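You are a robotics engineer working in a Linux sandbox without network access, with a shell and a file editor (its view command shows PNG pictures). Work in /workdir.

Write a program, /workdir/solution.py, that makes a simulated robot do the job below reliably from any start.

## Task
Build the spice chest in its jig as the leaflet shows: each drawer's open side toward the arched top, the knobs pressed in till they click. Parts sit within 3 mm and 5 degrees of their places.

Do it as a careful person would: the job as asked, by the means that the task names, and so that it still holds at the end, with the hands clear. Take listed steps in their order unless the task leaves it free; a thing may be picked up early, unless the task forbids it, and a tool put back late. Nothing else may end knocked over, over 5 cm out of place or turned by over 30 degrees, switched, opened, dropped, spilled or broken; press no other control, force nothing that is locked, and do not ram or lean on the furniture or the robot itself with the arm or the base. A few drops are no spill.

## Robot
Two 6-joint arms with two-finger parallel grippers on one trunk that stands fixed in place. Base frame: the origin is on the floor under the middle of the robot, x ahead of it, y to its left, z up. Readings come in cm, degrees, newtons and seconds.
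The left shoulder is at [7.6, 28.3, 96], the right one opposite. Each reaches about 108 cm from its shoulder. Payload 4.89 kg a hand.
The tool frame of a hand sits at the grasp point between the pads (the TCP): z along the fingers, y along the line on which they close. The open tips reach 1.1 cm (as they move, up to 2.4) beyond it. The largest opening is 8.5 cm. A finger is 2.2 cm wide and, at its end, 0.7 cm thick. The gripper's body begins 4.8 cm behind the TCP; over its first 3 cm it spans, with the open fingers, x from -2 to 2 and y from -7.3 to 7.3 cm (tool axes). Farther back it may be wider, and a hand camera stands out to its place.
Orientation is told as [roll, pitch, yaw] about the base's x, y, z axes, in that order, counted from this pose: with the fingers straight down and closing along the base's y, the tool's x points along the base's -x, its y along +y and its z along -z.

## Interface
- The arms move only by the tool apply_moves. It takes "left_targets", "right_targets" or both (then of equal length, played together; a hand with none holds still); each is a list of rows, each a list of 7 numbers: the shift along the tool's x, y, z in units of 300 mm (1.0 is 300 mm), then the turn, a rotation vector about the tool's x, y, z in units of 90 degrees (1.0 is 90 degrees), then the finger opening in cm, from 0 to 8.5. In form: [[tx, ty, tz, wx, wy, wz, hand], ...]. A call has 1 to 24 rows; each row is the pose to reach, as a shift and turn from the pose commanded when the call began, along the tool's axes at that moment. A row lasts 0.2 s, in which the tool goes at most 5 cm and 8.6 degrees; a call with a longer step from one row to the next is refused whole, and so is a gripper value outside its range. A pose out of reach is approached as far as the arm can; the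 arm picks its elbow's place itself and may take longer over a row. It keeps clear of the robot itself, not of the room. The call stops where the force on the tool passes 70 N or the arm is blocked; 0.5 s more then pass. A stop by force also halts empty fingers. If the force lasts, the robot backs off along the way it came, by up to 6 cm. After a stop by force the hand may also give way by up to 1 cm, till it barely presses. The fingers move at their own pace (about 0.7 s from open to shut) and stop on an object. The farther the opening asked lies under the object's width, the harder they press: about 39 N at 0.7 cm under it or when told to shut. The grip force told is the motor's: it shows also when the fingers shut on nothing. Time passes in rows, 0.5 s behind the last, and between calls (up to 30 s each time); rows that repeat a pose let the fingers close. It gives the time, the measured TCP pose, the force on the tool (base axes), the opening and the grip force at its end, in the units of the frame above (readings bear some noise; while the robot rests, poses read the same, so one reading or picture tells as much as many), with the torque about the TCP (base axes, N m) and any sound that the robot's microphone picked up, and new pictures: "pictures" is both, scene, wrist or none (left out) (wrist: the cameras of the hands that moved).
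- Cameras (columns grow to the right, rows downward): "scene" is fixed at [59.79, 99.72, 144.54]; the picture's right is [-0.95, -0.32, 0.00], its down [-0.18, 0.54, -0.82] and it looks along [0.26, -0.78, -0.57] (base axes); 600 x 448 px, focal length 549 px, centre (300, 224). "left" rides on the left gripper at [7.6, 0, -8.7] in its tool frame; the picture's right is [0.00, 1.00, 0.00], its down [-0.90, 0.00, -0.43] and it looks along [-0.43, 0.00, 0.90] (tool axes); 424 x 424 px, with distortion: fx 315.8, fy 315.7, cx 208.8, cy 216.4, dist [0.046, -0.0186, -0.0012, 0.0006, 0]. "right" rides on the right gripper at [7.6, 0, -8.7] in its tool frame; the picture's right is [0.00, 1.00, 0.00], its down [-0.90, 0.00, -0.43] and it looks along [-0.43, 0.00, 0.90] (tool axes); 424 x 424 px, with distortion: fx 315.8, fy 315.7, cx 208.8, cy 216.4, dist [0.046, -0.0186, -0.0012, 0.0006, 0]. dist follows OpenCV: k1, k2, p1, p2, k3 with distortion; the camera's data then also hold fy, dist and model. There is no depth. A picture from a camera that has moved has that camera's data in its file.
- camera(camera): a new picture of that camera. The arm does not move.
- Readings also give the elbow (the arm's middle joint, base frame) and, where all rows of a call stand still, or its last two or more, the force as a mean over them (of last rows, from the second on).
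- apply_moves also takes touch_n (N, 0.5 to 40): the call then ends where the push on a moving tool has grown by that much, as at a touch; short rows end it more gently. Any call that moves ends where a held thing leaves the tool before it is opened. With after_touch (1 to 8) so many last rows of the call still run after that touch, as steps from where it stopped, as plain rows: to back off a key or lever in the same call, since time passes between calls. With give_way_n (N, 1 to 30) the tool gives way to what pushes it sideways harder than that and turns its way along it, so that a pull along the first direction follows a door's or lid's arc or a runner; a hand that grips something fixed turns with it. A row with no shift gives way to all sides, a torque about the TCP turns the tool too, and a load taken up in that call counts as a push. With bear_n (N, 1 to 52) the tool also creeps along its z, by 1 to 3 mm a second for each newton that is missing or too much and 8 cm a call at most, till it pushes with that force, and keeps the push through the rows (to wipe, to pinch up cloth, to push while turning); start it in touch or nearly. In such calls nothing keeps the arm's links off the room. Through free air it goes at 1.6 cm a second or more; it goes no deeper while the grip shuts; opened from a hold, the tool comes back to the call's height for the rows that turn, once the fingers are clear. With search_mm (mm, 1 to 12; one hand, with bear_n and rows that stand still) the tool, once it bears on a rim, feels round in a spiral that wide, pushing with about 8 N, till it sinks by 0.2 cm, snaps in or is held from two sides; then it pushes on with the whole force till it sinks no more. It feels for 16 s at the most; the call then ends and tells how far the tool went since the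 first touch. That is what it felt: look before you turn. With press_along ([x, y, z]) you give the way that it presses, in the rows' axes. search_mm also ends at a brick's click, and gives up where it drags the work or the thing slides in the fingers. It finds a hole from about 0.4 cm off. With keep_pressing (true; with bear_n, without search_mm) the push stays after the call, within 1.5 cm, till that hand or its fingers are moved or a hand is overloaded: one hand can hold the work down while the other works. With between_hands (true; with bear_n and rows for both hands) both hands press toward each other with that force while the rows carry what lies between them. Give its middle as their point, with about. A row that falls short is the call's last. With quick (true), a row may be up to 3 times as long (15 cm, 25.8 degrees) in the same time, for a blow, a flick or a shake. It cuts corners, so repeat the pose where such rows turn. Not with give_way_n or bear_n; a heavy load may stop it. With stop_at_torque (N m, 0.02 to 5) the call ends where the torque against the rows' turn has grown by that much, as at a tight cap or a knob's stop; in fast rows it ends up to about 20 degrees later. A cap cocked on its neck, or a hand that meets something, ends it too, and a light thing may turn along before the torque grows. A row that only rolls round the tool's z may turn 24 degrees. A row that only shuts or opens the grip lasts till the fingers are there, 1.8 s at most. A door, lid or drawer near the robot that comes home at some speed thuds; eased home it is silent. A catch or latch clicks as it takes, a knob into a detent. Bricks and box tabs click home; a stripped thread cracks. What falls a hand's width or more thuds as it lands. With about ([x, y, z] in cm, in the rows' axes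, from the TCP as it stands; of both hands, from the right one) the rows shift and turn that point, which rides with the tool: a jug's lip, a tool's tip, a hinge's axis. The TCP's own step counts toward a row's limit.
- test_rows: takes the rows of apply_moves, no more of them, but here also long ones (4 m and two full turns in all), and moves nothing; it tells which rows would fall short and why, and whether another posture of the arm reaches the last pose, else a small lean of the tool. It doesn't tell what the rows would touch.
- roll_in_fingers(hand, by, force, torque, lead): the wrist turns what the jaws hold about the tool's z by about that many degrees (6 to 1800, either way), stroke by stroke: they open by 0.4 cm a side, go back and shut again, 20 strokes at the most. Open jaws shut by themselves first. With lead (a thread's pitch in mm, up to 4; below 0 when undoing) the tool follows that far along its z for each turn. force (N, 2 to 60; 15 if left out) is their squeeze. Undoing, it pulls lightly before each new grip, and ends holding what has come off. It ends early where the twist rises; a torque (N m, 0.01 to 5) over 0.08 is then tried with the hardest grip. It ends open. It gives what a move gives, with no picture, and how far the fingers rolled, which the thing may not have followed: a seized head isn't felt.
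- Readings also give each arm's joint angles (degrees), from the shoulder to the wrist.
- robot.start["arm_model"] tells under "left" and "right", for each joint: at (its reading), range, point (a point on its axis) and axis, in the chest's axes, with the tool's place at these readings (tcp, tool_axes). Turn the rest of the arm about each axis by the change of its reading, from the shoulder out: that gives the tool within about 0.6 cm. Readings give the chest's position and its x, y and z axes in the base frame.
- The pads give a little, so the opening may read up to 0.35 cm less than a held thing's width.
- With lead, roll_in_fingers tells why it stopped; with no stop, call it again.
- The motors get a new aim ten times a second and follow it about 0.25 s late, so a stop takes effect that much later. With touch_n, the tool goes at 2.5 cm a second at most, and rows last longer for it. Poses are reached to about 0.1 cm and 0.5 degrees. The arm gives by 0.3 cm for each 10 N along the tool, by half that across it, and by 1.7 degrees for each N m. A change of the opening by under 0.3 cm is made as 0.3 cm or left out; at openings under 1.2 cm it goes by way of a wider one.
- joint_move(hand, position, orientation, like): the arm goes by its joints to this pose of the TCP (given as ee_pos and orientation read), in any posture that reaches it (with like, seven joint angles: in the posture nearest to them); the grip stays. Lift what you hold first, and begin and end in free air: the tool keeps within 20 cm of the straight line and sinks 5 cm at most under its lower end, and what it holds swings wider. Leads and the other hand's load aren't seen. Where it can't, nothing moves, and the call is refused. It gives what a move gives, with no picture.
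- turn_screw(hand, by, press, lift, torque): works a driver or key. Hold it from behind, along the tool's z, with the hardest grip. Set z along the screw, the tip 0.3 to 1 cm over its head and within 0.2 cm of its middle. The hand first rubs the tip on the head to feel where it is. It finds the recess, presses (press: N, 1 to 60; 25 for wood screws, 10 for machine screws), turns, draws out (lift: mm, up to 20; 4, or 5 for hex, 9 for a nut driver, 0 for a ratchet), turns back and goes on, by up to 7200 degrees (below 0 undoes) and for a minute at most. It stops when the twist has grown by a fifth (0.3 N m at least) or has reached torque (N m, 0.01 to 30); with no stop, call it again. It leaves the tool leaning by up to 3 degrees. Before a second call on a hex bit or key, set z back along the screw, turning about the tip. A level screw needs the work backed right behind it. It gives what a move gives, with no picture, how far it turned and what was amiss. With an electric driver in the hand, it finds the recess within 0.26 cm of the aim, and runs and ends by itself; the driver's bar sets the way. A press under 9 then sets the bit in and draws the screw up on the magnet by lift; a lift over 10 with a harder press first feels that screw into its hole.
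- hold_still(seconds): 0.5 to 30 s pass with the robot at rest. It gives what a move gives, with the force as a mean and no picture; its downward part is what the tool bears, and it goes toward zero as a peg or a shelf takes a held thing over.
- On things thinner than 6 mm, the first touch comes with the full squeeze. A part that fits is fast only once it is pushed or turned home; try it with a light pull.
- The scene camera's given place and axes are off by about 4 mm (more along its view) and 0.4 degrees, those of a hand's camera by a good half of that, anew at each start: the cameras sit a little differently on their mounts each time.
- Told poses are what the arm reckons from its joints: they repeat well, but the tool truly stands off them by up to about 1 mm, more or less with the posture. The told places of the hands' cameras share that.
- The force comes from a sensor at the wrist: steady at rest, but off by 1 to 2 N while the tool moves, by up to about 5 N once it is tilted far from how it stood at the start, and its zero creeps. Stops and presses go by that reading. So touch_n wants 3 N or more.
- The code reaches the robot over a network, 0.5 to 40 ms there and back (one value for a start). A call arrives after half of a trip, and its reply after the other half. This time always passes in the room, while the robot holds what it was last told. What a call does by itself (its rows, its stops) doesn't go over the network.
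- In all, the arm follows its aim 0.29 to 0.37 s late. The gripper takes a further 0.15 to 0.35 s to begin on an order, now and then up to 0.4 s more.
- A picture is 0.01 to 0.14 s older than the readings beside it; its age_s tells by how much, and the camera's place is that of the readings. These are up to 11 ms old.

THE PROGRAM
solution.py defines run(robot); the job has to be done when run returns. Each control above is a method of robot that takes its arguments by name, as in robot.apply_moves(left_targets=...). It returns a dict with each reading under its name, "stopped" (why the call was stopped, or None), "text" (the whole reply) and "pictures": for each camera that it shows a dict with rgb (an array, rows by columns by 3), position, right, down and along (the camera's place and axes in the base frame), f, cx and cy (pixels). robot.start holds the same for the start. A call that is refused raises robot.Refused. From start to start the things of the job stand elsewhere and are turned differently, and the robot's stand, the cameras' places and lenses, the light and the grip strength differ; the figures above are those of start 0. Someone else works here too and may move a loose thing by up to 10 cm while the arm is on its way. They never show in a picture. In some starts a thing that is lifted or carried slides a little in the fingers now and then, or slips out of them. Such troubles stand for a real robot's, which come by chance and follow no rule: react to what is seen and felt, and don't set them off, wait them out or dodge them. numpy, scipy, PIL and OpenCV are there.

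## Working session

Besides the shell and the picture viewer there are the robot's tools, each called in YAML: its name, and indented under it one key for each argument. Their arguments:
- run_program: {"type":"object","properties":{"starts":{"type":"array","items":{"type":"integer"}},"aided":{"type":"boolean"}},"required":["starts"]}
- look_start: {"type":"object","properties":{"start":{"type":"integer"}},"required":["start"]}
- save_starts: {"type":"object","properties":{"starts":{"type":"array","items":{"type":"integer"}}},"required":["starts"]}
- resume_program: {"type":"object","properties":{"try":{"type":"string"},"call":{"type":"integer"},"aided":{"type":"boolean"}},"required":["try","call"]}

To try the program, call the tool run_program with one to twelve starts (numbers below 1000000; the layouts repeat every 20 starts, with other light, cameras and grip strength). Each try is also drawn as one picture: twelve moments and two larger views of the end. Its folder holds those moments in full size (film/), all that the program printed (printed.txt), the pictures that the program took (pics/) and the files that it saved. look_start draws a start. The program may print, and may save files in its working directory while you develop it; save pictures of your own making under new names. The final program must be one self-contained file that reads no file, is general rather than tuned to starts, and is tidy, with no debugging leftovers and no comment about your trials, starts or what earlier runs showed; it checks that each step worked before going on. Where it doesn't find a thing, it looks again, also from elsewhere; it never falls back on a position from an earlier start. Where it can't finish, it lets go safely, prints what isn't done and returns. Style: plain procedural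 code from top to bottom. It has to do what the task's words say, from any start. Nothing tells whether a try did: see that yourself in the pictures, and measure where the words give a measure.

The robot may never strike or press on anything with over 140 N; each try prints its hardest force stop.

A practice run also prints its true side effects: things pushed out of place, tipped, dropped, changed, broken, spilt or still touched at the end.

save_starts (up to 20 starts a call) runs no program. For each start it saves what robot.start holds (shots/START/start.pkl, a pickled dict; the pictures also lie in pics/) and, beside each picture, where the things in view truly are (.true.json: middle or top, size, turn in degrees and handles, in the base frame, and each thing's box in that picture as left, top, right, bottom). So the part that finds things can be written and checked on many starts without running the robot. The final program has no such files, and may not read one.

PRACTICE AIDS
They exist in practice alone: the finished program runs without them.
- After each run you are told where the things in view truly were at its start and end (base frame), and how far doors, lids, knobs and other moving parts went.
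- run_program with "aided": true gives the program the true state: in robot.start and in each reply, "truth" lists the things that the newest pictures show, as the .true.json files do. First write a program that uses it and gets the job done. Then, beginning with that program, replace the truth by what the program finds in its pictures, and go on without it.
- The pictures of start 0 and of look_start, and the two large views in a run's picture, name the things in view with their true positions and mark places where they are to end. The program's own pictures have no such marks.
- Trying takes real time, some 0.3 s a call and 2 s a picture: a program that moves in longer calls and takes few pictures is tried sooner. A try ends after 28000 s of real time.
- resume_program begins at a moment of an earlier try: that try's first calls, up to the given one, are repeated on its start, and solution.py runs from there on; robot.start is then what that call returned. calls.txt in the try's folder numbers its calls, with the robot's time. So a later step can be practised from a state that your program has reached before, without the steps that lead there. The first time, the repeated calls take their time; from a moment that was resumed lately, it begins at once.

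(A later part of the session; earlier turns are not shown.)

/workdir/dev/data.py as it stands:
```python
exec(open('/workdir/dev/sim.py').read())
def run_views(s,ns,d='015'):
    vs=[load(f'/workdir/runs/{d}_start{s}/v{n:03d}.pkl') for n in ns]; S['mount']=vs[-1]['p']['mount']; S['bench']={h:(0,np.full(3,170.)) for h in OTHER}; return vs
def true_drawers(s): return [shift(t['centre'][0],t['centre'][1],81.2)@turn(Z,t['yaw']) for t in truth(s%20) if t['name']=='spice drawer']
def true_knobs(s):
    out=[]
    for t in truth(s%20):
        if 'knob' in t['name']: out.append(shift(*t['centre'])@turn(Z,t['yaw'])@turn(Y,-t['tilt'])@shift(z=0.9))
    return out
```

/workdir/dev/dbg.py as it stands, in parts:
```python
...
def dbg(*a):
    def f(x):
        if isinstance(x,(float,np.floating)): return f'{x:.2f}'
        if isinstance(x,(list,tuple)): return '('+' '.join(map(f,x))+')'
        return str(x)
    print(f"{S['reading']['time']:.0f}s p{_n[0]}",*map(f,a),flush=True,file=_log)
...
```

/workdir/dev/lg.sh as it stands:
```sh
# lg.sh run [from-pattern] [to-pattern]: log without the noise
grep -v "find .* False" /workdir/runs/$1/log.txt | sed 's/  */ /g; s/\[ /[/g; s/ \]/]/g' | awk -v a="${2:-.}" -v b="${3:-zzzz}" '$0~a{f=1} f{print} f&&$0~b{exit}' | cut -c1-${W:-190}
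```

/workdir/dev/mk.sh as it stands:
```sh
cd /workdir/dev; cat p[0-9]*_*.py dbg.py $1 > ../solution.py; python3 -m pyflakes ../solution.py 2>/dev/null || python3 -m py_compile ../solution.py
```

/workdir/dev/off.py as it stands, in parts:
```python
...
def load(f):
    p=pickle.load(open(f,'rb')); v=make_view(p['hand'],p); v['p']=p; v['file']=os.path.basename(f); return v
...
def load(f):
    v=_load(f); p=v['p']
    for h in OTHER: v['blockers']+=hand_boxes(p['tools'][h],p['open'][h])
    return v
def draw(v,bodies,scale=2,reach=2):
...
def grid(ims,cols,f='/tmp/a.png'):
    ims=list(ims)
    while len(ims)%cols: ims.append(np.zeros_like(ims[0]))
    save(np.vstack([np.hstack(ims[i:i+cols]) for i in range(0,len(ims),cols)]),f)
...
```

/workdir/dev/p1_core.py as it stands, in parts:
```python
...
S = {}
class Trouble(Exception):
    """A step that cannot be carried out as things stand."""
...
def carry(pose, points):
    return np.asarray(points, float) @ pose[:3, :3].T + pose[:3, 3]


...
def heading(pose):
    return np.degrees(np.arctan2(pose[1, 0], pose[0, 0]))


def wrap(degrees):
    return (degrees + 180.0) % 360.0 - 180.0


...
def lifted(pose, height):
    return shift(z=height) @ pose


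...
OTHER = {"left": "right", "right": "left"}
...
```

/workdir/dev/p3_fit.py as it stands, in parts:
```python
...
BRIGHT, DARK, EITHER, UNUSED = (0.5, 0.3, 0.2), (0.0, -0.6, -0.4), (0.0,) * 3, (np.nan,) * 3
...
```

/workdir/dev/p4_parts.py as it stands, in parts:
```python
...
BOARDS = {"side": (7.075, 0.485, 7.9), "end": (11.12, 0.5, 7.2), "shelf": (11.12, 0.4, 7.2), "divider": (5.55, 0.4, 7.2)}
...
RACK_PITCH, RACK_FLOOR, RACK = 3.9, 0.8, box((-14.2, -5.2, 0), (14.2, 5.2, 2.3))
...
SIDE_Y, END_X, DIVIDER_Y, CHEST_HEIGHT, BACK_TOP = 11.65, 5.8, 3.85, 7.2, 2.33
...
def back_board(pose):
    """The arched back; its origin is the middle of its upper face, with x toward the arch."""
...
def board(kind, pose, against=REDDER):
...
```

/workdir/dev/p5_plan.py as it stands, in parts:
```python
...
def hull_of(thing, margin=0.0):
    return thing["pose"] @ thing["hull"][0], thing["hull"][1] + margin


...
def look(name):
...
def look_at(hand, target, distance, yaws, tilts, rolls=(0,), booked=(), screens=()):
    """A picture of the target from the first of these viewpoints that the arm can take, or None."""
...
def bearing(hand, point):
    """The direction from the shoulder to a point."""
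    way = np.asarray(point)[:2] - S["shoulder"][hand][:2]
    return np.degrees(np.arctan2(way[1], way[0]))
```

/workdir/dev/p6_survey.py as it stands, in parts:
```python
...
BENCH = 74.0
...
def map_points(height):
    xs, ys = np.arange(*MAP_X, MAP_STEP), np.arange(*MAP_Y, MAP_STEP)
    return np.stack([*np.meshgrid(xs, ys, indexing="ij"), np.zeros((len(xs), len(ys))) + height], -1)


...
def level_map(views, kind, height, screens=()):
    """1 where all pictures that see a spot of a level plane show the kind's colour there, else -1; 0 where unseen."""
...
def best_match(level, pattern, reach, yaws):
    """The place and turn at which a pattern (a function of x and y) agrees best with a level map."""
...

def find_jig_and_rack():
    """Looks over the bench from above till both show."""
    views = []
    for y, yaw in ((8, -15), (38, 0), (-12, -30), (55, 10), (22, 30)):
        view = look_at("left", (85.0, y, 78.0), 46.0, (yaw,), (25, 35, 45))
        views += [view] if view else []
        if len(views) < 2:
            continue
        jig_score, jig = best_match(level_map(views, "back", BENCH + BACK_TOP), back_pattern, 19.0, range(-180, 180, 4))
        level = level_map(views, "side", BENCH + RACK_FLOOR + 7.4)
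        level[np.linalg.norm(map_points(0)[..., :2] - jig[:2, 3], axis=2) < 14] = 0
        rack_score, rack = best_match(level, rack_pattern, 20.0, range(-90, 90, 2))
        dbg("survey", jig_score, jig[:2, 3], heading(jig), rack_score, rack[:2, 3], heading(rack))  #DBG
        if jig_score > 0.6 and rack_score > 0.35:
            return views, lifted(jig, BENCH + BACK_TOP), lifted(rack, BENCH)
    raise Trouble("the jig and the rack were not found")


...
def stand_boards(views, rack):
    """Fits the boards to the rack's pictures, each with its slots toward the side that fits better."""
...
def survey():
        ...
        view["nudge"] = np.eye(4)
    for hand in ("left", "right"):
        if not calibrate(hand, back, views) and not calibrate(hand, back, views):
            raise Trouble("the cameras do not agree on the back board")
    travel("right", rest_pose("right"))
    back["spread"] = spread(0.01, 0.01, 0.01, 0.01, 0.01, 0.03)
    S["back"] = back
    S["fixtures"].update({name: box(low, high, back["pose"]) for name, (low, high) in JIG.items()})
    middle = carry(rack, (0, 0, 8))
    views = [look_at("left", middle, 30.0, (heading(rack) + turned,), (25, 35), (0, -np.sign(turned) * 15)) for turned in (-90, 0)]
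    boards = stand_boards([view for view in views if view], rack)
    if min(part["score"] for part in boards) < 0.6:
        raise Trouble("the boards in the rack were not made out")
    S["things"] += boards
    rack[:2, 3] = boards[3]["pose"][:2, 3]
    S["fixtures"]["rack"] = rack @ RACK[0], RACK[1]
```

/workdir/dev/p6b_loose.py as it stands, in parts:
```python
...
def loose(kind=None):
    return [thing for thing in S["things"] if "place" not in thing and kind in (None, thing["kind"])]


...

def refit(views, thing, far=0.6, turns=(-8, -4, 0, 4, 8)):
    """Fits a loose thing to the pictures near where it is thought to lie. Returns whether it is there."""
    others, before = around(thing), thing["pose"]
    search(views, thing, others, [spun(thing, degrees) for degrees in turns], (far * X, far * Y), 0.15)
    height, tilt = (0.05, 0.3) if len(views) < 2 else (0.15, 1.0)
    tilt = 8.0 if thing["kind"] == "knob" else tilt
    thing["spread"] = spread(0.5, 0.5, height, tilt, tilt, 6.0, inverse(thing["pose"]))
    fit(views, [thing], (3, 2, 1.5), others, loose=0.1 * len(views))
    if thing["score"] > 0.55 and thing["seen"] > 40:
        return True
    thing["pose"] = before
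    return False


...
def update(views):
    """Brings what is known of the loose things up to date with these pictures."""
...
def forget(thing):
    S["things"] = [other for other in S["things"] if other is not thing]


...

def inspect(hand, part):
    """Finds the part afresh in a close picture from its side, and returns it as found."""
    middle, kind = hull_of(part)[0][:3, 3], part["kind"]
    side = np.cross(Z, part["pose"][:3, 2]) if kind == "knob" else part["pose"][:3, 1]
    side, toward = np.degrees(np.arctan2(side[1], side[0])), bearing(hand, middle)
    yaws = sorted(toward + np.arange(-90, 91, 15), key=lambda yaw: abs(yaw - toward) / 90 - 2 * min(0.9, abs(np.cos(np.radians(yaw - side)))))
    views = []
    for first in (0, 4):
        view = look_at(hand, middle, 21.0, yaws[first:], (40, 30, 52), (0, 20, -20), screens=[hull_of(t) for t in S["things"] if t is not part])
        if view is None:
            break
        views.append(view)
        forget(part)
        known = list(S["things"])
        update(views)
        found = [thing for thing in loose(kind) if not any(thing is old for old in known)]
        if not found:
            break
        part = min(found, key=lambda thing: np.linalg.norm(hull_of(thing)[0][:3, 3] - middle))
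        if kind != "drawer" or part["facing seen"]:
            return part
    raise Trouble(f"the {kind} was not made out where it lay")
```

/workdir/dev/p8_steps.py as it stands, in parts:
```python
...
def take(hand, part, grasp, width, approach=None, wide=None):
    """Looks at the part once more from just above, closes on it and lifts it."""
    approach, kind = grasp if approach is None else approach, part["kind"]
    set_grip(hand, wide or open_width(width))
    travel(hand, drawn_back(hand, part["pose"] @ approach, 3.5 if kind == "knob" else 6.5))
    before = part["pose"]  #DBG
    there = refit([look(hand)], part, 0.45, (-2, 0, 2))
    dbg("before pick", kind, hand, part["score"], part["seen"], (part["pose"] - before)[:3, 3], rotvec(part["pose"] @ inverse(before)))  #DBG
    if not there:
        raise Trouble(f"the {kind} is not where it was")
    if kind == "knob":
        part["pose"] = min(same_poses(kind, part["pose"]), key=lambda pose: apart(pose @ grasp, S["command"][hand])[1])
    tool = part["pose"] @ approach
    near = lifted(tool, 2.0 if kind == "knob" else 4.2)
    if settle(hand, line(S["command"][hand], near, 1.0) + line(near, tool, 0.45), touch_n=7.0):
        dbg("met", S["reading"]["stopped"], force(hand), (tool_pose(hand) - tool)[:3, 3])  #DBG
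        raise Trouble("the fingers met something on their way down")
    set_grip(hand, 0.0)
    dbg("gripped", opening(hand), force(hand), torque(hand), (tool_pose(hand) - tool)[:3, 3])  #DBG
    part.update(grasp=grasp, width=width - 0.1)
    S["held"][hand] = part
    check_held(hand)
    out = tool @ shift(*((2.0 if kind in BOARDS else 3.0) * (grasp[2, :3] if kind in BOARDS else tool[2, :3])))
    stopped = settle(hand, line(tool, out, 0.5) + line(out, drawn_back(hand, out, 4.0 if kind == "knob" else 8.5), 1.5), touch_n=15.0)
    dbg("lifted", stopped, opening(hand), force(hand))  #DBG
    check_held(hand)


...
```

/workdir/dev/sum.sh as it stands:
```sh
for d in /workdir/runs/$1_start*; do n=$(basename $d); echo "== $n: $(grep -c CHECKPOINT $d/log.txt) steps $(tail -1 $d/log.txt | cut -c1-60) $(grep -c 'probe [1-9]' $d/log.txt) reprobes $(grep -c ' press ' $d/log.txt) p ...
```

View /tmp/a.png

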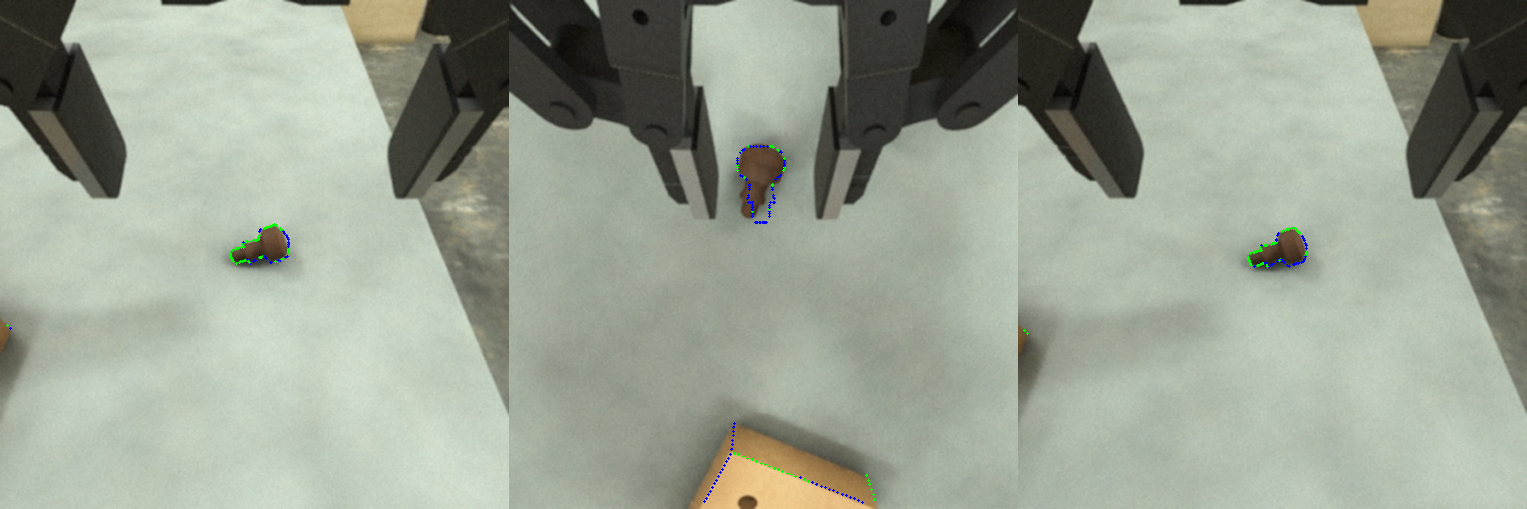

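```bash
cd /workdir/dev; cat > /tmp/t2.py <<'E'
exec(open('/workdir/dev/data.py').read())
S['fixtures']={}
vs=run_views(40,[1,2,12,13],'022')
S['mount']={h:np.eye(4) for h in OTHER}
ims=[cv2.resize(v['rgb'],(330,330)) for v in vs]
for sel in (vs[:2],vs):
    L=level_map(sel,'side',BENCH+RACK_FLOOR+7.4)
    sub=L[60:200,420:560]
    ims.append(cv2.resize(np.dstack([sub*127+127]*3),(330,330)))
    L[np.linalg.norm(map_points(0)[..., :2] - (85,16), axis=2) < 14] = 0
    sc,r=best_match(L,rack_pattern,20.0,range(-90,90,2)); print(sc,r[:2,3],heading(r))
grid(ims,3)
E
python3 /tmp/t2.py
```

```text
0.4906858801841736 [83.25 48.  ] 22.0
0.5919573307037354 [86.75 49.5 ] 22.0
```

View /tmp/a.png

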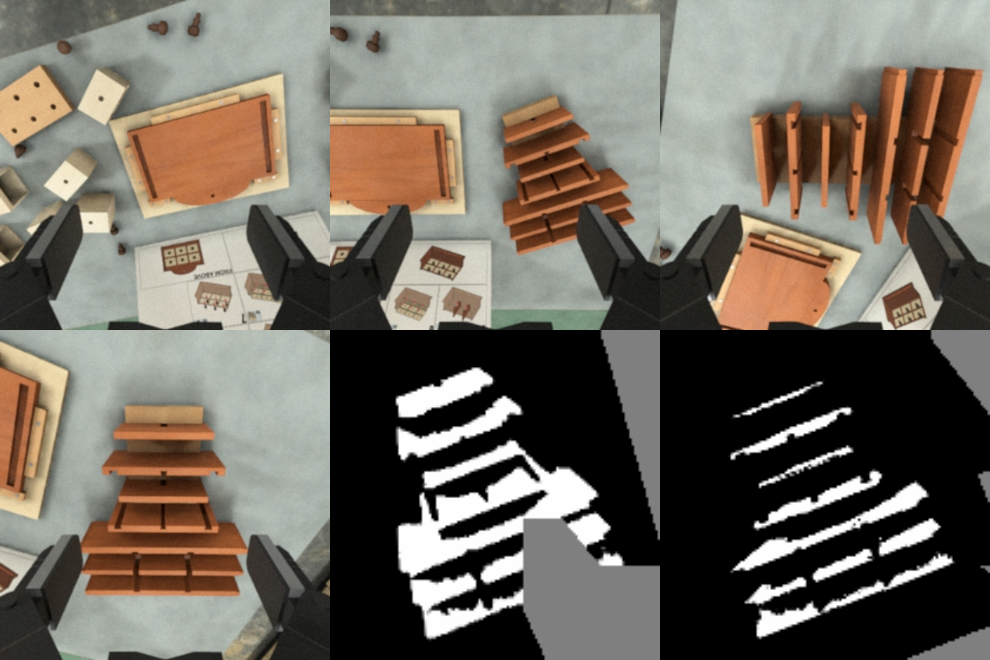

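```bash
cd /workdir/dev; python3 - <<'E'
f='p6_survey.py'; s=open(f).read()
old=s[s.index('        level = level_map(views, "side", BENCH + RACK_FLOOR + 7.4)'):s.index('        dbg("survey"')]
s=s.replace(old,'        rack_score, rack = match_rack(views, jig)\n')
s=s.replace('return views, lifted(jig, BENCH + BACK_TOP), lifted(rack, BENCH)','return views, lifted(jig, BENCH + BACK_TOP), rack')
s=s.replace('''def find_jig_and_rack():''','''def match_rack(views, jig):
    level = level_map(views, "side", BENCH + RACK_FLOOR + 7.4)
    level[np.linalg.norm(map_points(0)[..., :2] - jig[:2, 3], axis=2) < 14] = 0
    score, rack = best_match(level, rack_pattern, 20.0, range(-180, 180, 2))
    return score, lifted(rack, BENCH)


def find_jig_and_rack():''')
old=s[s.index('    middle = carry(rack, (0, 0, 8))'):s.index('    S["things"] += boards')]
new='''    views = views[:2]
    for turns, distance in (((-90, 0), 30.0), ((-75, 20), 34.0), ((-100, -30), 38.0)):
        axis = heading(rack) if abs(heading(rack)) < 90 else wrap(heading(rack) + 180)
        close = [look_at("left", carry(rack, (0, 0, 8)), distance, (axis + turned,), (25, 35), (0, -np.sign(turned) * 15)) for turned in turns]
        close = [view for view in close if view]
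        views += close
        rack = match_rack(views, jig)[1]
        boards = stand_boards(close, rack)
        if min(part["score"] for part in boards) > 0.6:
            break
    else:
        raise Trouble("the boards in the rack were not made out")
'''
s=s.replace(old,new)
open(f,'w').write(s)

f='p6b_loose.py'; s=open(f).read()
s=s.replace('if thing["score"] > 0.55 and thing["seen"] > 40:','if thing["score"] > (0.7 if thing["kind"] == "knob" else 0.55) and thing["seen"] > least:')
s=s.replace('turns=(-8, -4, 0, 4, 8)):','turns=(-8, -4, 0, 4, 8), least=40):')
a=s.index('def inspect(')
s=s[:a]+'''def inspect(hand, part):
    """Finds the part afresh in close pictures, one of them from its side, and returns it as found."""
    middle, kind = hull_of(part)[0][:3, 3], part["kind"]
    views = []
    for first in (0, 0, 4):
        side = np.cross(Z, part["pose"][:3, 2]) if kind == "knob" else part["pose"][:3, 1]
        side, toward = np.degrees(np.arctan2(side[1], side[0])), bearing(hand, middle)
        steep = kind == "knob" and not views
        yaws = sorted(toward + np.arange(-90, 91, 15), key=lambda yaw: abs(yaw - toward) / 90 - 2 * (not steep) * min(0.9, abs(np.cos(np.radians(yaw - side)))))
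        view = look_at(hand, middle, 20.0, yaws[first:], (10, 20, 30, 40, 50) if steep else (50, 40, 30, 60) if kind == "knob" else (40, 30, 52), (0, 20, -20),
                       screens=[hull_of(t) for t in S["things"] if t is not part])
        if view is None:
            break
        views.append(view)
        forget(part)
        known = list(S["things"])
        update(views)
        found = [thing for thing in loose(kind) if not any(thing is old for old in known)]
        if not found:
            break
        part = min(found, key=lambda thing: np.linalg.norm(hull_of(thing)[0][:3, 3] - middle))
        if np.linalg.norm(hull_of(part)[0][:3, 3] - middle) > 4.0:
            middle, views = hull_of(part)[0][:3, 3], []
        elif part.get("facing seen") or len(views) > 1 and kind == "knob":
            return part
    raise Trouble(f"the {kind} was not made out where it lay")
'''
open(f,'w').write(s)

f='p8_steps.py'; s=open(f).read()
s=s.replace('there = refit([look(hand)], part, 0.45, (-2, 0, 2))','there = refit([look(hand)], part, 0.45, (-2, 0, 2), 15)')
open(f,'w').write(s)
E
cat > safe.py <<'E'
_run=run
def run(robot):
    try: _run(robot)
    except BaseException as e:
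        import traceback
        dbg('CRASH',repr(e)); traceback.print_exc(file=open('tb.txt','w'))
E
sh mk.sh safe.py
```

```text
(no output)
```

run_program:
  starts: [40,41,42,45,46,48,49,50]

```text
start 40: the program ran to its end; ended at 1048 s after 517 calls; force stops 0; side effects: none; picture: runs/023_start40/film.png
truly, at the start (base frame, cm): divider middle [76.2, 45.2, 78.4], turned -69.0 degrees; side board middle [79.8, 46.6, 78.7], turned -69.0 degrees; divider middle [83.5, 48.0, 78.4], turned 111.0 degrees; side board middle [87.1, 49.4, 78.7], turned 111.0 degrees; end board middle [90.7, 50.8, 78.4], turned -69.0 degrees; notched shelf board middle [94.4, 52.2, 78.4], turned -69.0 degrees; end board middle [98.0, 53.6, 78.4], turned 111.0 degrees; spice drawer middle [69.7, 2.1, 77.6], turned -48.0 degrees; spice drawer middle [81.7, -9.2, 77.6], turned 122.0 degrees; spice drawer middle [94.8, -32.5, 77.6], turned 13.0 degrees; spice drawer middle [91.3, -8.4, 77.6], turned -106.0 degrees; spice drawer middle [92.3, -18.0, 77.6], turned -168.0 degrees; spice drawer middle [81.7, -24.4, 77.6], turned 4.0 degrees; turned knob middle [98.1, -7.4, 75.0], turned 179.0 degrees; turned knob middle [63.6, 18.9, 75.0], turned 148.0 degrees; turned knob middle [104.2, -7.6, 75.0], turned 173.0 degrees
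truly, at the end (base frame, cm): divider middle [85.1, 19.8, 79.9], turned 0.0 degrees; side board middle [85.0, 4.3, 79.5], turned 0.0 degrees; divider middle [85.1, 12.1, 79.9], turned 180.0 degrees; side board middle [85.1, 27.6, 79.5], turned 180.0 degrees; end board middle [79.2, 16.0, 79.9], turned -90.0 degrees; notched shelf board middle [85.1, 15.9, 79.9], turned -90.0 degrees; end board middle [90.8, 15.9, 79.9], turned 90.0 degrees; spice drawer middle [87.9, 23.7, 79.9], turned -90.0 degrees; spice drawer middle [82.3, 23.6, 79.9], turned -90.0 degrees; spice drawer middle [82.2, 8.2, 79.9], turned -90.0 degrees; spice drawer middle [87.9, 15.9, 79.9], turned -90.0 degrees; spice drawer middle [82.2, 15.9, 79.9], turned -90.0 degrees; spice drawer middle [87.9, 8.3, 79.9], turned -90.0 degrees; turned knob middle [82.2, 8.2, 84.2], turned 178.0 degrees; turned knob middle [82.3, 23.6, 84.2], turned -179.0 degrees; turned knob middle [104.2, -7.6, 75.0], turned 173.0 degrees

start 41: the program ran to its end; ended at 1219 s after 580 calls; force stops 0; side effects: none; picture: runs/023_start41/film.png
truly, at the start (base frame, cm): divider middle [76.4, 34.7, 78.4], turned -74.0 degrees; side board middle [80.2, 35.8, 78.7], turned -74.0 degrees; divider middle [83.9, 36.9, 78.4], turned 106.0 degrees; side board middle [87.7, 38.0, 78.7], turned 106.0 degrees; end board middle [91.4, 39.1, 78.4], turned -74.0 degrees; notched shelf board middle [95.2, 40.2, 78.4], turned -74.0 degrees; end board middle [98.9, 41.3, 78.4], turned 106.0 degrees; spice drawer middle [79.6, -12.5, 77.6], turned -178.0 degrees; spice drawer middle [92.0, -14.9, 77.6], turned -163.0 degrees; spice drawer middle [107.3, -43.5, 77.6], turned -180.0 degrees; spice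 drawer middle [101.4, -26.1, 77.6], turned 177.0 degrees; spice drawer middle [70.5, -40.1, 77.6], turned -158.0 degrees; spice drawer middle [81.2, -47.3, 77.6], turned -173.0 degrees; turned knob middle [90.2, -26.8, 75.0], turned -62.0 degrees; turned knob middle [92.2, -22.9, 75.0], turned -2.0 degrees; turned knob middle [87.7, -37.2, 75.0], turned -95.0 degrees
truly, at the end (base frame, cm): divider middle [85.0, 9.7, 79.9], turned 0.0 degrees; side board middle [85.0, -5.7, 79.5], turned 0.0 degrees; divider middle [85.0, 2.1, 79.9], turned -180.0 degrees; side board middle [85.1, 17.6, 79.5], turned 180.0 degrees; end board middle [79.2, 5.9, 79.9], turned -90.0 degrees; notched shelf board middle [85.0, 5.9, 79.9], turned -90.0 degrees; end board middle [90.8, 5.9, 79.9], turned 90.0 degrees; spice drawer middle [87.9, 13.6, 79.9], turned -90.0 degrees; spice drawer middle [82.2, -1.8, 79.9], turned -90.0 degrees; spice drawer middle [82.2, 13.6, 79.9], turned -90.0 degrees; spice drawer middle [82.2, 5.9, 79.9], turned -90.0 degrees; spice drawer middle [87.9, 5.9, 79.9], turned -90.0 degrees; spice drawer middle [87.9, -1.7, 79.9], turned -90.0 degrees; turned knob middle [87.9, 13.6, 84.2], turned -135.0 degrees; turned knob middle [87.9, 5.9, 84.2], turned -110.0 degrees; turned knob middle [87.9, -1.7, 84.2], turned -165.0 degrees

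start 42: the program ran to its end; ended at 1428 s after 677 calls; force stops 0; side effects: none; picture: runs/023_start42/film.png
truly, at the start (base frame, cm): divider middle [71.1, 31.5, 78.4], turned -63.0 degrees; side board middle [74.6, 33.3, 78.7], turned -63.0 degrees; divider middle [78.0, 35.1, 78.4], turned 117.0 degrees; side board middle [81.5, 36.8, 78.7], turned 117.0 degrees; end board middle [85.0, 38.6, 78.4], turned -63.0 degrees; notched shelf board middle [88.4, 40.4, 78.4], turned -63.0 degrees; end board middle [91.9, 42.2, 78.4], turned 117.0 degrees; spice drawer middle [79.8, -48.6, 77.6], turned 35.0 degrees; spice drawer middle [110.0, -33.1, 77.6], turned -138.0 degrees; spice drawer middle [84.1, -38.0, 77.6], turned -57.0 degrees; spice drawer middle [67.4, -6.2, 77.6], turned 46.0 degrees; spice drawer middle [84.4, -24.6, 77.6], turned -93.0 degrees; spice drawer middle [94.5, -51.1, 77.6], turned -95.0 degrees; turned knob middle [98.8, -29.0, 75.0], turned 29.0 degrees; turned knob middle [87.8, -48.6, 75.0], turned -177.0 degrees; turned knob middle [70.4, -18.2, 75.0], turned 109.0 degrees
truly, at the end (base frame, cm): divider middle [85.1, -2.9, 79.9], turned 0.0 degrees; side board middle [85.1, -10.7, 79.5], turned 0.0 degrees; divider middle [85.0, 4.7, 79.9], turned -180.0 degrees; side board middle [85.0, 12.6, 79.5], turned -180.0 degrees; end board middle [79.2, 0.9, 79.9], turned -90.0 degrees; notched shelf board middle [85.0, 0.9, 79.9], turned -90.0 degrees; end board middle [90.8, 0.9, 79.9], turned 90.0 degrees; spice drawer middle [82.2, -6.8, 79.9], turned -90.0 degrees; spice drawer middle [87.9, 8.6, 79.9], turned -90.0 degrees; spice drawer middle [82.2, 0.8, 79.9], turned -90.0 degrees; spice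 drawer middle [87.9, -6.7, 79.9], turned -90.0 degrees; spice drawer middle [87.9, 0.9, 79.9], turned -90.0 degrees; spice drawer middle [82.1, 8.6, 79.9], turned -90.0 degrees; turned knob middle [82.2, -6.8, 84.2], turned -74.0 degrees; turned knob middle [87.8, -48.6, 75.0], turned -177.0 degrees; turned knob middle [87.9, -6.7, 84.2], turned -163.0 degrees

start 45: the program ran to its end; ended at 898 s after 451 calls; force stops 0; side effects: chest knob1 is still touched; picture: runs/023_start45/film.png
truly, at the start (base frame, cm): divider middle [70.5, 38.8, 78.4], turned -72.0 degrees; side board middle [74.2, 40.0, 78.7], turned -72.0 degrees; divider middle [77.9, 41.2, 78.4], turned 108.0 degrees; side board middle [81.6, 42.4, 78.7], turned 108.0 degrees; end board middle [85.3, 43.6, 78.4], turned -72.0 degrees; notched shelf board middle [89.0, 44.8, 78.4], turned -72.0 degrees; end board middle [92.7, 46.0, 78.4], turned 108.0 degrees; spice drawer middle [91.8, -17.3, 77.6], turned -112.0 degrees; spice drawer middle [86.4, -27.2, 77.6], turned 112.0 degrees; spice drawer middle [87.2, -36.9, 77.6], turned -63.0 degrees; spice drawer middle [100.8, -9.0, 77.6], turned 89.0 degrees; spice drawer middle [97.6, -30.1, 77.6], turned -92.0 degrees; spice drawer middle [101.3, -42.8, 77.6], turned -170.0 degrees; turned knob middle [76.7, -42.3, 75.0], turned -27.0 degrees; turned knob middle [70.8, -15.1, 75.0], turned -139.0 degrees; turned knob middle [62.1, -9.0, 75.6], turned -11.0 degrees
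truly, at the end (base frame, cm): divider middle [85.0, 9.8, 79.9], turned 0.0 degrees; side board middle [85.0, -5.7, 79.5], turned 0.0 degrees; divider middle [85.0, 2.1, 79.9], turned 180.0 degrees; side board middle [85.0, 17.7, 79.5], turned 180.0 degrees; end board middle [79.2, 6.0, 79.9], turned -90.0 degrees; notched shelf board middle [85.0, 6.0, 79.9], turned -90.0 degrees; end board middle [90.8, 6.0, 79.9], turned 90.0 degrees; spice drawer middle [87.9, -1.7, 79.9], turned -90.0 degrees; spice drawer middle [82.2, -1.7, 79.9], turned -90.0 degrees; spice drawer middle [82.1, 5.9, 79.9], turned -90.0 degrees; spice drawer middle [87.9, 13.7, 79.9], turned -90.0 degrees; spice drawer middle [87.9, 5.9, 79.9], turned -90.0 degrees; spice drawer middle [82.1, 13.7, 79.9], turned -90.0 degrees; turned knob middle [81.9, 6.1, 88.3], turned -89.0 degrees; turned knob middle [70.8, -15.1, 75.0], turned -139.0 degrees; turned knob middle [62.1, -9.0, 75.6], turned -11.0 degrees

start 46: the program ran to its end; ended at 1063 s after 513 calls; force stops 0; side effects: none; picture: runs/023_start46/film.png
truly, at the start (base frame, cm): divider middle [70.7, 43.1, 78.4], turned -94.0 degrees; side board middle [74.6, 42.8, 78.7], turned -94.0 degrees; divider middle [78.4, 42.5, 78.4], turned 86.0 degrees; side board middle [82.3, 42.2, 78.7], turned 86.0 degrees; end board middle [86.2, 41.9, 78.4], turned -94.0 degrees; notched shelf board middle [90.1, 41.6, 78.4], turned -94.0 degrees; end board middle [94.0, 41.3, 78.4], turned 86.0 degrees; spice drawer middle [70.3, -5.3, 77.6], turned -22.0 degrees; spice drawer middle [80.6, -46.1, 77.6], turned 64.0 degrees; spice drawer middle [84.9, -19.0, 77.6], turned -179.0 degrees; spice drawer middle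 [97.4, -22.3, 77.6], turned -86.0 degrees; spice drawer middle [71.5, -41.1, 77.6], turned 94.0 degrees; spice drawer middle [103.0, -34.6, 77.6], turned 50.0 degrees; turned knob middle [73.9, -32.4, 75.0], turned -14.0 degrees; turned knob middle [87.4, -11.7, 74.8], turned -98.0 degrees; turned knob middle [66.5, -31.7, 75.0], turned 85.0 degrees
truly, at the end (base frame, cm): divider middle [85.0, 9.8, 79.9], turned -180.0 degrees; side board middle [85.0, 17.6, 79.5], turned -180.0 degrees; divider middle [85.0, 2.1, 79.9], turned 0.0 degrees; side board middle [85.0, -5.7, 79.5], turned 0.0 degrees; end board middle [79.2, 5.9, 79.9], turned -90.0 degrees; notched shelf board middle [85.0, 6.0, 79.9], turned -90.0 degrees; end board middle [90.8, 6.0, 79.9], turned 90.0 degrees; spice drawer middle [82.2, 13.6, 79.9], turned -90.0 degrees; spice drawer middle [82.2, 5.9, 79.9], turned -90.0 degrees; spice drawer middle [87.9, -1.7, 79.9], turned -90.0 degrees; spice drawer middle [87.9, 5.9, 79.9], turned -90.0 degrees; spice drawer middle [82.3, -1.8, 79.9], turned -90.0 degrees; spice drawer middle [87.9, 13.7, 79.9], turned -89.0 degrees; turned knob middle [82.2, 13.6, 84.2], turned 24.0 degrees; turned knob middle [82.2, 5.9, 84.2], turned -151.0 degrees; turned knob middle [74.0, -16.1, 75.0], turned -22.0 degrees

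start 48: the program ran to its end; ended at 748 s after 369 calls; force stops 0; side effects: none; picture: runs/023_start48/film.png
truly, at the start (base frame, cm): divider middle [66.2, 37.4, 78.4], turned -67.0 degrees; side board middle [69.8, 38.9, 78.7], turned -67.0 degrees; divider middle [73.4, 40.4, 78.4], turned 113.0 degrees; side board middle [77.0, 41.9, 78.7], turned 113.0 degrees; end board middle [80.6, 43.4, 78.4], turned -67.0 degrees; notched shelf board middle [84.2, 44.9, 78.4], turned -67.0 degrees; end board middle [87.8, 46.4, 78.4], turned 113.0 degrees; spice drawer middle [79.5, -9.1, 77.6], turned 112.0 degrees; spice drawer middle [75.1, -41.4, 77.6], turned -41.0 degrees; spice drawer middle [96.6, -38.6, 77.6], turned 22.0 degrees; spice drawer middle [92.1, -17.4, 77.6], turned -160.0 degrees; spice drawer middle [104.7, -18.6, 77.6], turned 13.0 degrees; spice drawer middle [101.7, -28.8, 77.6], turned -130.0 degrees; turned knob middle [62.2, 8.5, 75.0], turned -116.0 degrees; turned knob middle [72.0, -18.5, 74.8], turned 69.0 degrees; turned knob middle [84.8, -39.3, 75.0], turned 126.0 degrees
truly, at the end (base frame, cm): divider middle [85.0, 7.1, 79.9], turned 0.0 degrees; side board middle [85.0, -0.7, 79.5], turned 0.0 degrees; divider middle [85.0, 14.8, 79.9], turned -180.0 degrees; side board middle [85.0, 22.6, 79.5], turned -180.0 degrees; end board middle [79.1, 10.9, 79.9], turned -90.0 degrees; notched shelf board middle [85.0, 10.9, 79.9], turned -90.0 degrees; end board middle [90.8, 10.9, 79.9], turned 90.0 degrees; spice drawer middle [82.1, 18.6, 79.9], turned -90.0 degrees; spice drawer middle [82.1, 11.0, 79.9], turned -90.0 degrees; spice drawer middle [82.1, 3.3, 79.9], turned -90.0 degrees; spice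 drawer middle [87.8, 3.2, 79.9], turned -90.0 degrees; spice drawer middle [115.8, -19.3, 76.4], turned 113.0 degrees; spice drawer middle [87.9, 10.9, 79.9], turned -90.0 degrees; turned knob middle [72.0, -18.5, 74.8], turned 69.0 degrees; turned knob middle [84.8, -39.3, 75.0], turned 126.0 degrees; turned knob middle [61.8, -19.9, 75.0], turned 41.0 degrees

start 49: the program ran to its end; ended at 674 s after 343 calls; force stops 0; side effects: none; picture: runs/023_start49/film.png
truly, at the start (base frame, cm): divider middle [65.9, 43.9, 78.4], turned -102.0 degrees; side board middle [69.7, 43.0, 78.7], turned -102.0 degrees; divider middle [73.5, 42.2, 78.4], turned 78.0 degrees; side board middle [77.3, 41.3, 78.7], turned 78.0 degrees; end board middle [81.1, 40.5, 78.4], turned -102.0 degrees; notched shelf board middle [84.9, 39.7, 78.4], turned -102.0 degrees; end board middle [88.7, 38.8, 78.4], turned 78.0 degrees; spice drawer middle [65.1, -5.2, 77.6], turned 179.0 degrees; spice drawer middle [105.6, -42.1, 77.6], turned 165.0 degrees; spice drawer middle [92.2, -25.9, 77.6], turned -175.0 degrees; spice drawer middle [103.0, -26.6, 77.6], turned -73.0 degrees; spice drawer middle [76.9, -39.3, 77.6], turned -28.0 degrees; spice drawer middle [88.9, -43.7, 77.6], turned -147.0 degrees; turned knob middle [75.4, -26.2, 75.0], turned -27.0 degrees; turned knob middle [100.8, -17.5, 75.0], turned 142.0 degrees; turned knob middle [70.9, 6.3, 74.8], turned -29.0 degrees
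truly, at the end (base frame, cm): divider middle [84.9, 9.8, 79.9], turned 180.0 degrees; side board middle [85.0, 17.6, 79.5], turned 180.0 degrees; divider middle [85.0, 2.1, 79.9], turned 0.0 degrees; side board middle [85.0, -5.7, 79.5], turned 0.0 degrees; end board middle [79.1, 5.9, 79.9], turned -90.0 degrees; notched shelf board middle [85.0, 5.9, 79.9], turned -90.0 degrees; end board middle [90.8, 5.9, 79.9], turned 90.0 degrees; spice drawer middle [82.1, 13.6, 79.9], turned -90.0 degrees; spice drawer middle [105.6, -42.1, 77.6], turned 165.0 degrees; spice drawer middle [82.1, -1.7, 79.9], turned -90.0 degrees; spice drawer middle [87.9, -1.8, 79.9], turned -90.0 degrees; spice drawer middle [76.9, -39.3, 77.6], turned -28.0 degrees; spice drawer middle [82.1, 5.9, 79.9], turned -90.0 degrees; turned knob middle [75.4, -26.2, 75.0], turned -27.0 degrees; turned knob middle [100.8, -17.5, 75.0], turned 142.0 degrees; turned knob middle [69.9, -14.3, 75.0], turned 60.0 degrees

start 50: the program ran to its end; ended at 1359 s after 640 calls; force stops 0; side effects: none; picture: runs/023_start50/film.png
truly, at the start (base frame, cm): divider middle [76.1, 49.7, 78.4], turned -79.0 degrees; side board middle [79.9, 50.5, 78.7], turned -79.0 degrees; divider middle [83.7, 51.2, 78.4], turned 101.0 degrees; side board middle [87.6, 51.9, 78.7], turned 101.0 degrees; end board middle [91.4, 52.7, 78.4], turned -79.0 degrees; notched shelf board middle [95.2, 53.4, 78.4], turned -79.0 degrees; end board middle [99.1, 54.2, 78.4], turned 101.0 degrees; spice drawer middle [69.3, -1.1, 77.6], turned -20.0 degrees; spice drawer middle [74.3, -27.4, 77.6], turned -133.0 degrees; spice drawer middle [81.4, -38.3, 77.6], turned -126.0 degrees; spice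 drawer middle [89.8, -9.5, 77.6], turned 154.0 degrees; spice drawer middle [87.7, -19.8, 77.6], turned -38.0 degrees; spice drawer middle [103.0, -21.0, 77.6], turned -56.0 degrees; turned knob middle [82.3, -9.2, 75.0], turned -174.0 degrees; turned knob middle [62.2, 12.4, 75.0], turned -161.0 degrees; turned knob middle [99.1, -30.0, 75.0], turned 1.0 degrees
truly, at the end (base frame, cm): divider middle [85.0, 12.1, 79.9], turned 0.0 degrees; side board middle [85.0, 4.3, 79.5], turned 0.0 degrees; divider middle [85.0, 19.7, 79.9], turned 180.0 degrees; side board middle [85.0, 27.6, 79.5], turned 180.0 degrees; end board middle [79.2, 15.9, 79.9], turned -90.0 degrees; notched shelf board middle [85.0, 15.9, 79.9], turned -90.0 degrees; end board middle [90.8, 15.9, 79.9], turned 90.0 degrees; spice drawer middle [87.9, 23.6, 79.9], turned -90.0 degrees; spice drawer middle [87.9, 15.9, 79.9], turned -90.0 degrees; spice drawer middle [82.1, 8.2, 79.9], turned -90.0 degrees; spice drawer middle [82.2, 23.6, 79.9], turned -90.0 degrees; spice drawer middle [87.8, 8.2, 79.9], turned -90.0 degrees; spice drawer middle [82.2, 15.9, 79.9], turned -90.0 degrees; turned knob middle [87.9, 15.9, 84.2], turned -170.0 degrees; turned knob middle [82.2, 23.6, 84.2], turned -179.0 degrees; turned knob middle [82.1, 8.2, 84.2], turned -92.0 degrees
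```

```bash
cd /workdir/dev; sed -i 's/EVENT snap None/EVENT snap/' sum.sh; sh sum.sh 023 6 | sed 's/stopped in row [0-9]* (\(.\)[a-z]* hand)/\1/; s/; the commanded pose is now the measured one//'
```

```text
== 023_start40: 17 steps 1048s p182 CRASH Trouble('the knob cannot be taken as it lie 1 reprobes 3 presses
741s p139 TROUBLE the knob was not made out where it lay None
814s p149 TROUBLE the knob was not made out where it lay None
999s p172 TROUBLE the knob cannot be taken as it lies None
1012s p174 TROUBLE the knob cannot be taken as it lies None
1021s p176 TROUBLE the knob cannot be taken as it lies None
1030s p178 TROUBLE the knob cannot be taken as it lies None
== 023_start41: 20 steps 1219s p198 DONE 1 reprobes 6 presses
598s p108 TROUBLE the fingers met something on their way down r: the force on the tool changed by as much as was asked; t
== 023_start42: 19 steps 1428s p246 CRASH Trouble('the knob was not made out where it 5 reprobes 5 presses
190s p35 probe 3 None [0.66 -0.87 0.41] 0.04 [-0.08 0.03 0.01] [0.09 0.1 -0.03]
756s p144 TROUBLE the knob was not made out where it lay None
840s p156 TROUBLE the knob is not where it was None
854s p158 TROUBLE the knob was not made out where it lay None
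877s p161 TROUBLE the knob is not where it was None
892s p163 TROUBLE the knob was not made out where it lay None
== 023_start45: 15 steps 898s p164 CRASH Trouble('the knob in the fingers was not mad 0 reprobes 1 presses
840s p152 TROUBLE the knob in the fingers was not made out None
851s p154 TROUBLE the knob in the fingers was not made out None
862s p156 TROUBLE the knob in the fingers was not made out None
874s p158 TROUBLE the knob in the fingers was not made out None
887s p162 TROUBLE the knob in the fingers was not made out None
898s p164 TROUBLE the knob in the fingers was not made out None
== 023_start46: 17 steps 1063s p182 CRASH Trouble('the knob was not made out where it 0 reprobes 3 presses
902s p158 TROUBLE the knob was not made out where it lay None
912s p159 TROUBLE the knob was not made out where it lay None
1010s p173 TROUBLE the knob was not made out where it lay None
1021s p174 TROUBLE the knob was not made out where it lay None
1028s p175 TROUBLE the knob was not made out where it lay None
1050s p180 TROUBLE the knob was not made out where it lay None
== 023_start48: 13 steps 748s p139 CRASH Trouble('the drawer cannot be taken as it li 0 reprobes 0 presses
680s p128 EVENT thud r: the held thing left the tool [104.24 -18.67 92.15] 3.
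680s p128 TROUBLE the drawer is not in the fingers r: the held thing left the tool; the commanded pose is now the measure
680s p128 LOST drawer 3.64 [104.24 -18.67 92.15] [104.83 -18.52 92.59]
709s p135 TROUBLE the drawer cannot be taken as it lies None
718s p136 TROUBLE the drawer cannot be taken as it lies None
728s p137 TROUBLE the drawer cannot be taken as it lies None
== 023_start49: 12 steps 674s p134 CRASH Trouble('the drawer was not made out where i 0 reprobes 0 presses
611s p119 TROUBLE the drawer was not made out where it lay None
624s p122 TROUBLE the drawer was not made out where it lay None
636s p125 TROUBLE the drawer was not made out where it lay None
649s p128 TROUBLE the drawer was not made out where it lay None
661s p131 TROUBLE the drawer was not made out where it lay None
674s p134 TROUBLE the drawer was not made out where it lay None
== 023_start50: 19 steps 1359s p223 CRASH Trouble('the knob was not made out where it 0 reprobes 5 presses
760s p139 TROUBLE the knob was not made out where it lay None
1254s p198 TROUBLE the knob was not made out where it lay None
1278s p203 TROUBLE the knob was not made out where it lay None
1298s p208 TROUBLE the knob was not made out where it lay None
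1318s p213 TROUBLE the knob was not made out where it lay None
1339s p218 TROUBLE the knob was not made out where it lay None
```

```bash
cd /workdir/dev; f(){ grep -v "pairing\|aim off\|gripped\|lifted" /workdir/runs/$1/log.txt | sed 's/  */ /g; s/\[ /[/g; s/ \]/]/g' | awk -v a=$2 -v b=$3 '{t=$1+0} t>=a&&t<=b' | cut -c1-130 | head -${4:-12}; echo; }; f 023_start46 1000 1030 14; f 023_start50 1260 1280 12; f 023_start49 615 625 14; f 023_start40 990 1000 6; f 023_start45 820 842; f 023_start42 1400 1430 16
```

```text
1002s p172 EVENT snap stopped in row 22 (left hand): the force on the tool changed by as much as was asked; the commanded pose now
1002s p172 press left [0. 0. -40.4] True [0.06 -0. -0.17] [-0.1 2.2 4.4] snap
1003s p172 CHECKPOINT 16
1010s p173 find knob False 0.43 75.00 1 [103.5 -25.4 75.07] -120.00 0.28
1010s p173 find knob False 0.47 89.00 1 [103.3 -25.35 75.] -120.00 0.00
1010s p173 TROUBLE the knob was not made out where it lay None
1021s p174 find knob False 0.27 64.00 1 [73.2 -32.05 75.07] -165.00 0.28
1021s p174 find knob False 0.11 45.00 1 [75.05 -31.9 75.07] -15.00 0.28
1021s p174 find knob False 0.00 0.00 0 [75.7 -21.05 77.17] 0.00 0.00
1021s p174 find knob False 0.48 27.00 1 [71.8 -20.1 74.7] 180.00 -1.00
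1021s p174 TROUBLE the knob was not made out where it lay None
1028s p175 find knob False 0.50 86.00 1 [73.3 -16. 75.07] 165.00 0.28
1028s p175 find knob False 0.17 86.00 1 [79.45 -7.45 76.63] -165.00 0.00
1028s p175 find knob False 0.36 70.00 1 [74.5 -16.75 75.07] -60.00 0.28

1273s p202 find knob False 0.67 48.00 1 [95.1 48.55 75.] 165.00 0.00
1273s p202 find knob False 0.60 30.00 1 [88.9 25.3 84.61] 135.00 0.28
1273s p202 find knob True 0.98 102.00 2 [65.44 -9.49 76.48] -3.74 1.00
1278s p203 find knob False 0.36 92.00 1 [65.75 -9.45 75.07] -60.00 0.28
1278s p203 find knob False 0.45 38.00 1 [69.95 -18.4 75.] 75.00 0.00
1278s p203 find knob False 0.54 41.00 1 [69.95 -9.5 75.07] -75.00 0.28
1278s p203 find knob False 0.51 37.00 1 [69.95 -13.75 75.07] 75.00 0.28
1278s p203 find knob False 0.44 41.00 1 [69.95 -15.7 75.07] 75.00 0.28
1278s p203 find knob False 0.45 38.00 1 [69.95 -17.35 75.07] 75.00 0.28
1278s p203 find knob False 0.42 40.00 1 [69.95 -12.9 75.07] 75.00 0.28
1278s p203 find knob False 0.35 37.00 1 [69.95 -10.65 75.07] 75.00 0.28
1278s p203 find knob False 0.43 35.00 1 [69.95 -18.45 75.] 75.00 0.00

618s p120 find drawer True 0.94 212.00 1 [105.59 -42.17 81.2] 165.05 1.00
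621s p121 find drawer True 0.92 328.00 2 [105.57 -42.18 74.24] -14.99 -1.00
624s p122 find drawer True 0.91 492.00 3 [105.57 -42.18 74.24] -15.00 -1.00
624s p122 TROUBLE the drawer was not made out where it lay None

991s p170 CHECKPOINT 16
997s p171 find knob True 0.73 77.00 1 [105.11 -7.63 75.04] -50.65 0.10
999s p172 find knob True 0.90 155.00 2 [105.23 -7.58 74.89] -24.86 0.05
999s p172 TROUBLE the knob cannot be taken as it lies None

823s p150 before pick knob right 0.91 53.00 [0.03 0.01 -0.01] [5.48 -3.47 -0.42]
840s p152 held 0.38 106.00 [-0.03 -0.01 -0.39] [0. -11.74 0.] (0.60 0.90 1.00 0.90 0.80 0.90 1.00 1.00 1.00 0.00 1.00 1.00 1.00 1.
840s p152 TROUBLE the knob in the fingers was not made out None

1400s p240 find knob False 0.26 58.00 1 [89.15 -69.8 75.] 90.00 0.00
1400s p240 find knob False 0.00 24.00 1 [90.95 -64.45 75.07] 105.00 0.28
1400s p240 find knob False 0.00 24.00 1 [93.7 -65.55 75.07] 105.00 0.28
1400s p240 find knob False 0.26 57.00 1 [102.3 -68.15 75.] 135.00 0.00
1400s p240 find knob False 0.33 51.00 1 [103.3 -67.8 75.] 120.00 0.00
1400s p240 find knob False 0.27 70.00 1 [104.3 -68.2 75.] 165.00 0.00
1400s p240 find knob False 0.22 87.00 1 [105.05 -69.45 75.] 180.00 0.00
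1400s p240 find knob False 0.27 90.00 1 [104.2 -72.6 76.5] 0.00 1.00
1400s p240 find knob False 0.19 91.00 1 [106.1 -70.95 75.07] -120.00 0.28
1400s p240 find knob False 0.21 68.00 1 [103.3 -65.95 75.07] -75.00 0.28
1400s p240 find knob False 0.10 78.00 1 [94.35 -60.7 75.07] -105.00 0.28
1400s p240 find knob False 0.00 24.00 1 [92. -64.45 75.07] 120.00 0.28
1400s p240 find knob False 0.32 60.00 1 [89.7 -70.4 75.] 75.00 0.00
1400s p240 find knob False 0.21 73.00 1 [99.95 -61.45 75.07] -75.00 0.28
1400s p240 find knob False 0.13 93.00 1 [106.25 -71.2 75.07] -120.00 0.28
1400s p240 find knob False 0.24 62.00 1 [99.3 -67.65 75.] 90.00 0.00
```

```bash
cd /workdir/dev; cat > ov2.py <<'E'
# ov2.py scale cols run:n ... overlay over several runs
exec(open('/workdir/dev/off.py').read())
def bodies_of(v):
    out=[back_board(v['p']['back'])] if v['p']['back'] is not None else []
    for k,p in v['p']['things']: out.append(board(k,p,EITHER) if k in BOARDS else globals()[k](p))
    return out
sc=float(sys.argv[1]); cols=int(sys.argv[2]); ims=[]
for a in sys.argv[3:]:
    r,s,n=a.split(':'); v=load(f'/workdir/runs/{r}_start{s}/v{int(n):03d}.pkl'); S['mount']=v['p']['mount']
    ims.append(draw(v,bodies_of(v) if sc>0 else [],abs(sc)))
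grid(ims,cols)
E
python3 ov2.py -1 4 023:46:173 023:46:174 023:46:175 023:50:203 023:49:120 023:49:121 023:45:151 023:45:152
```

```text
(no output)
```

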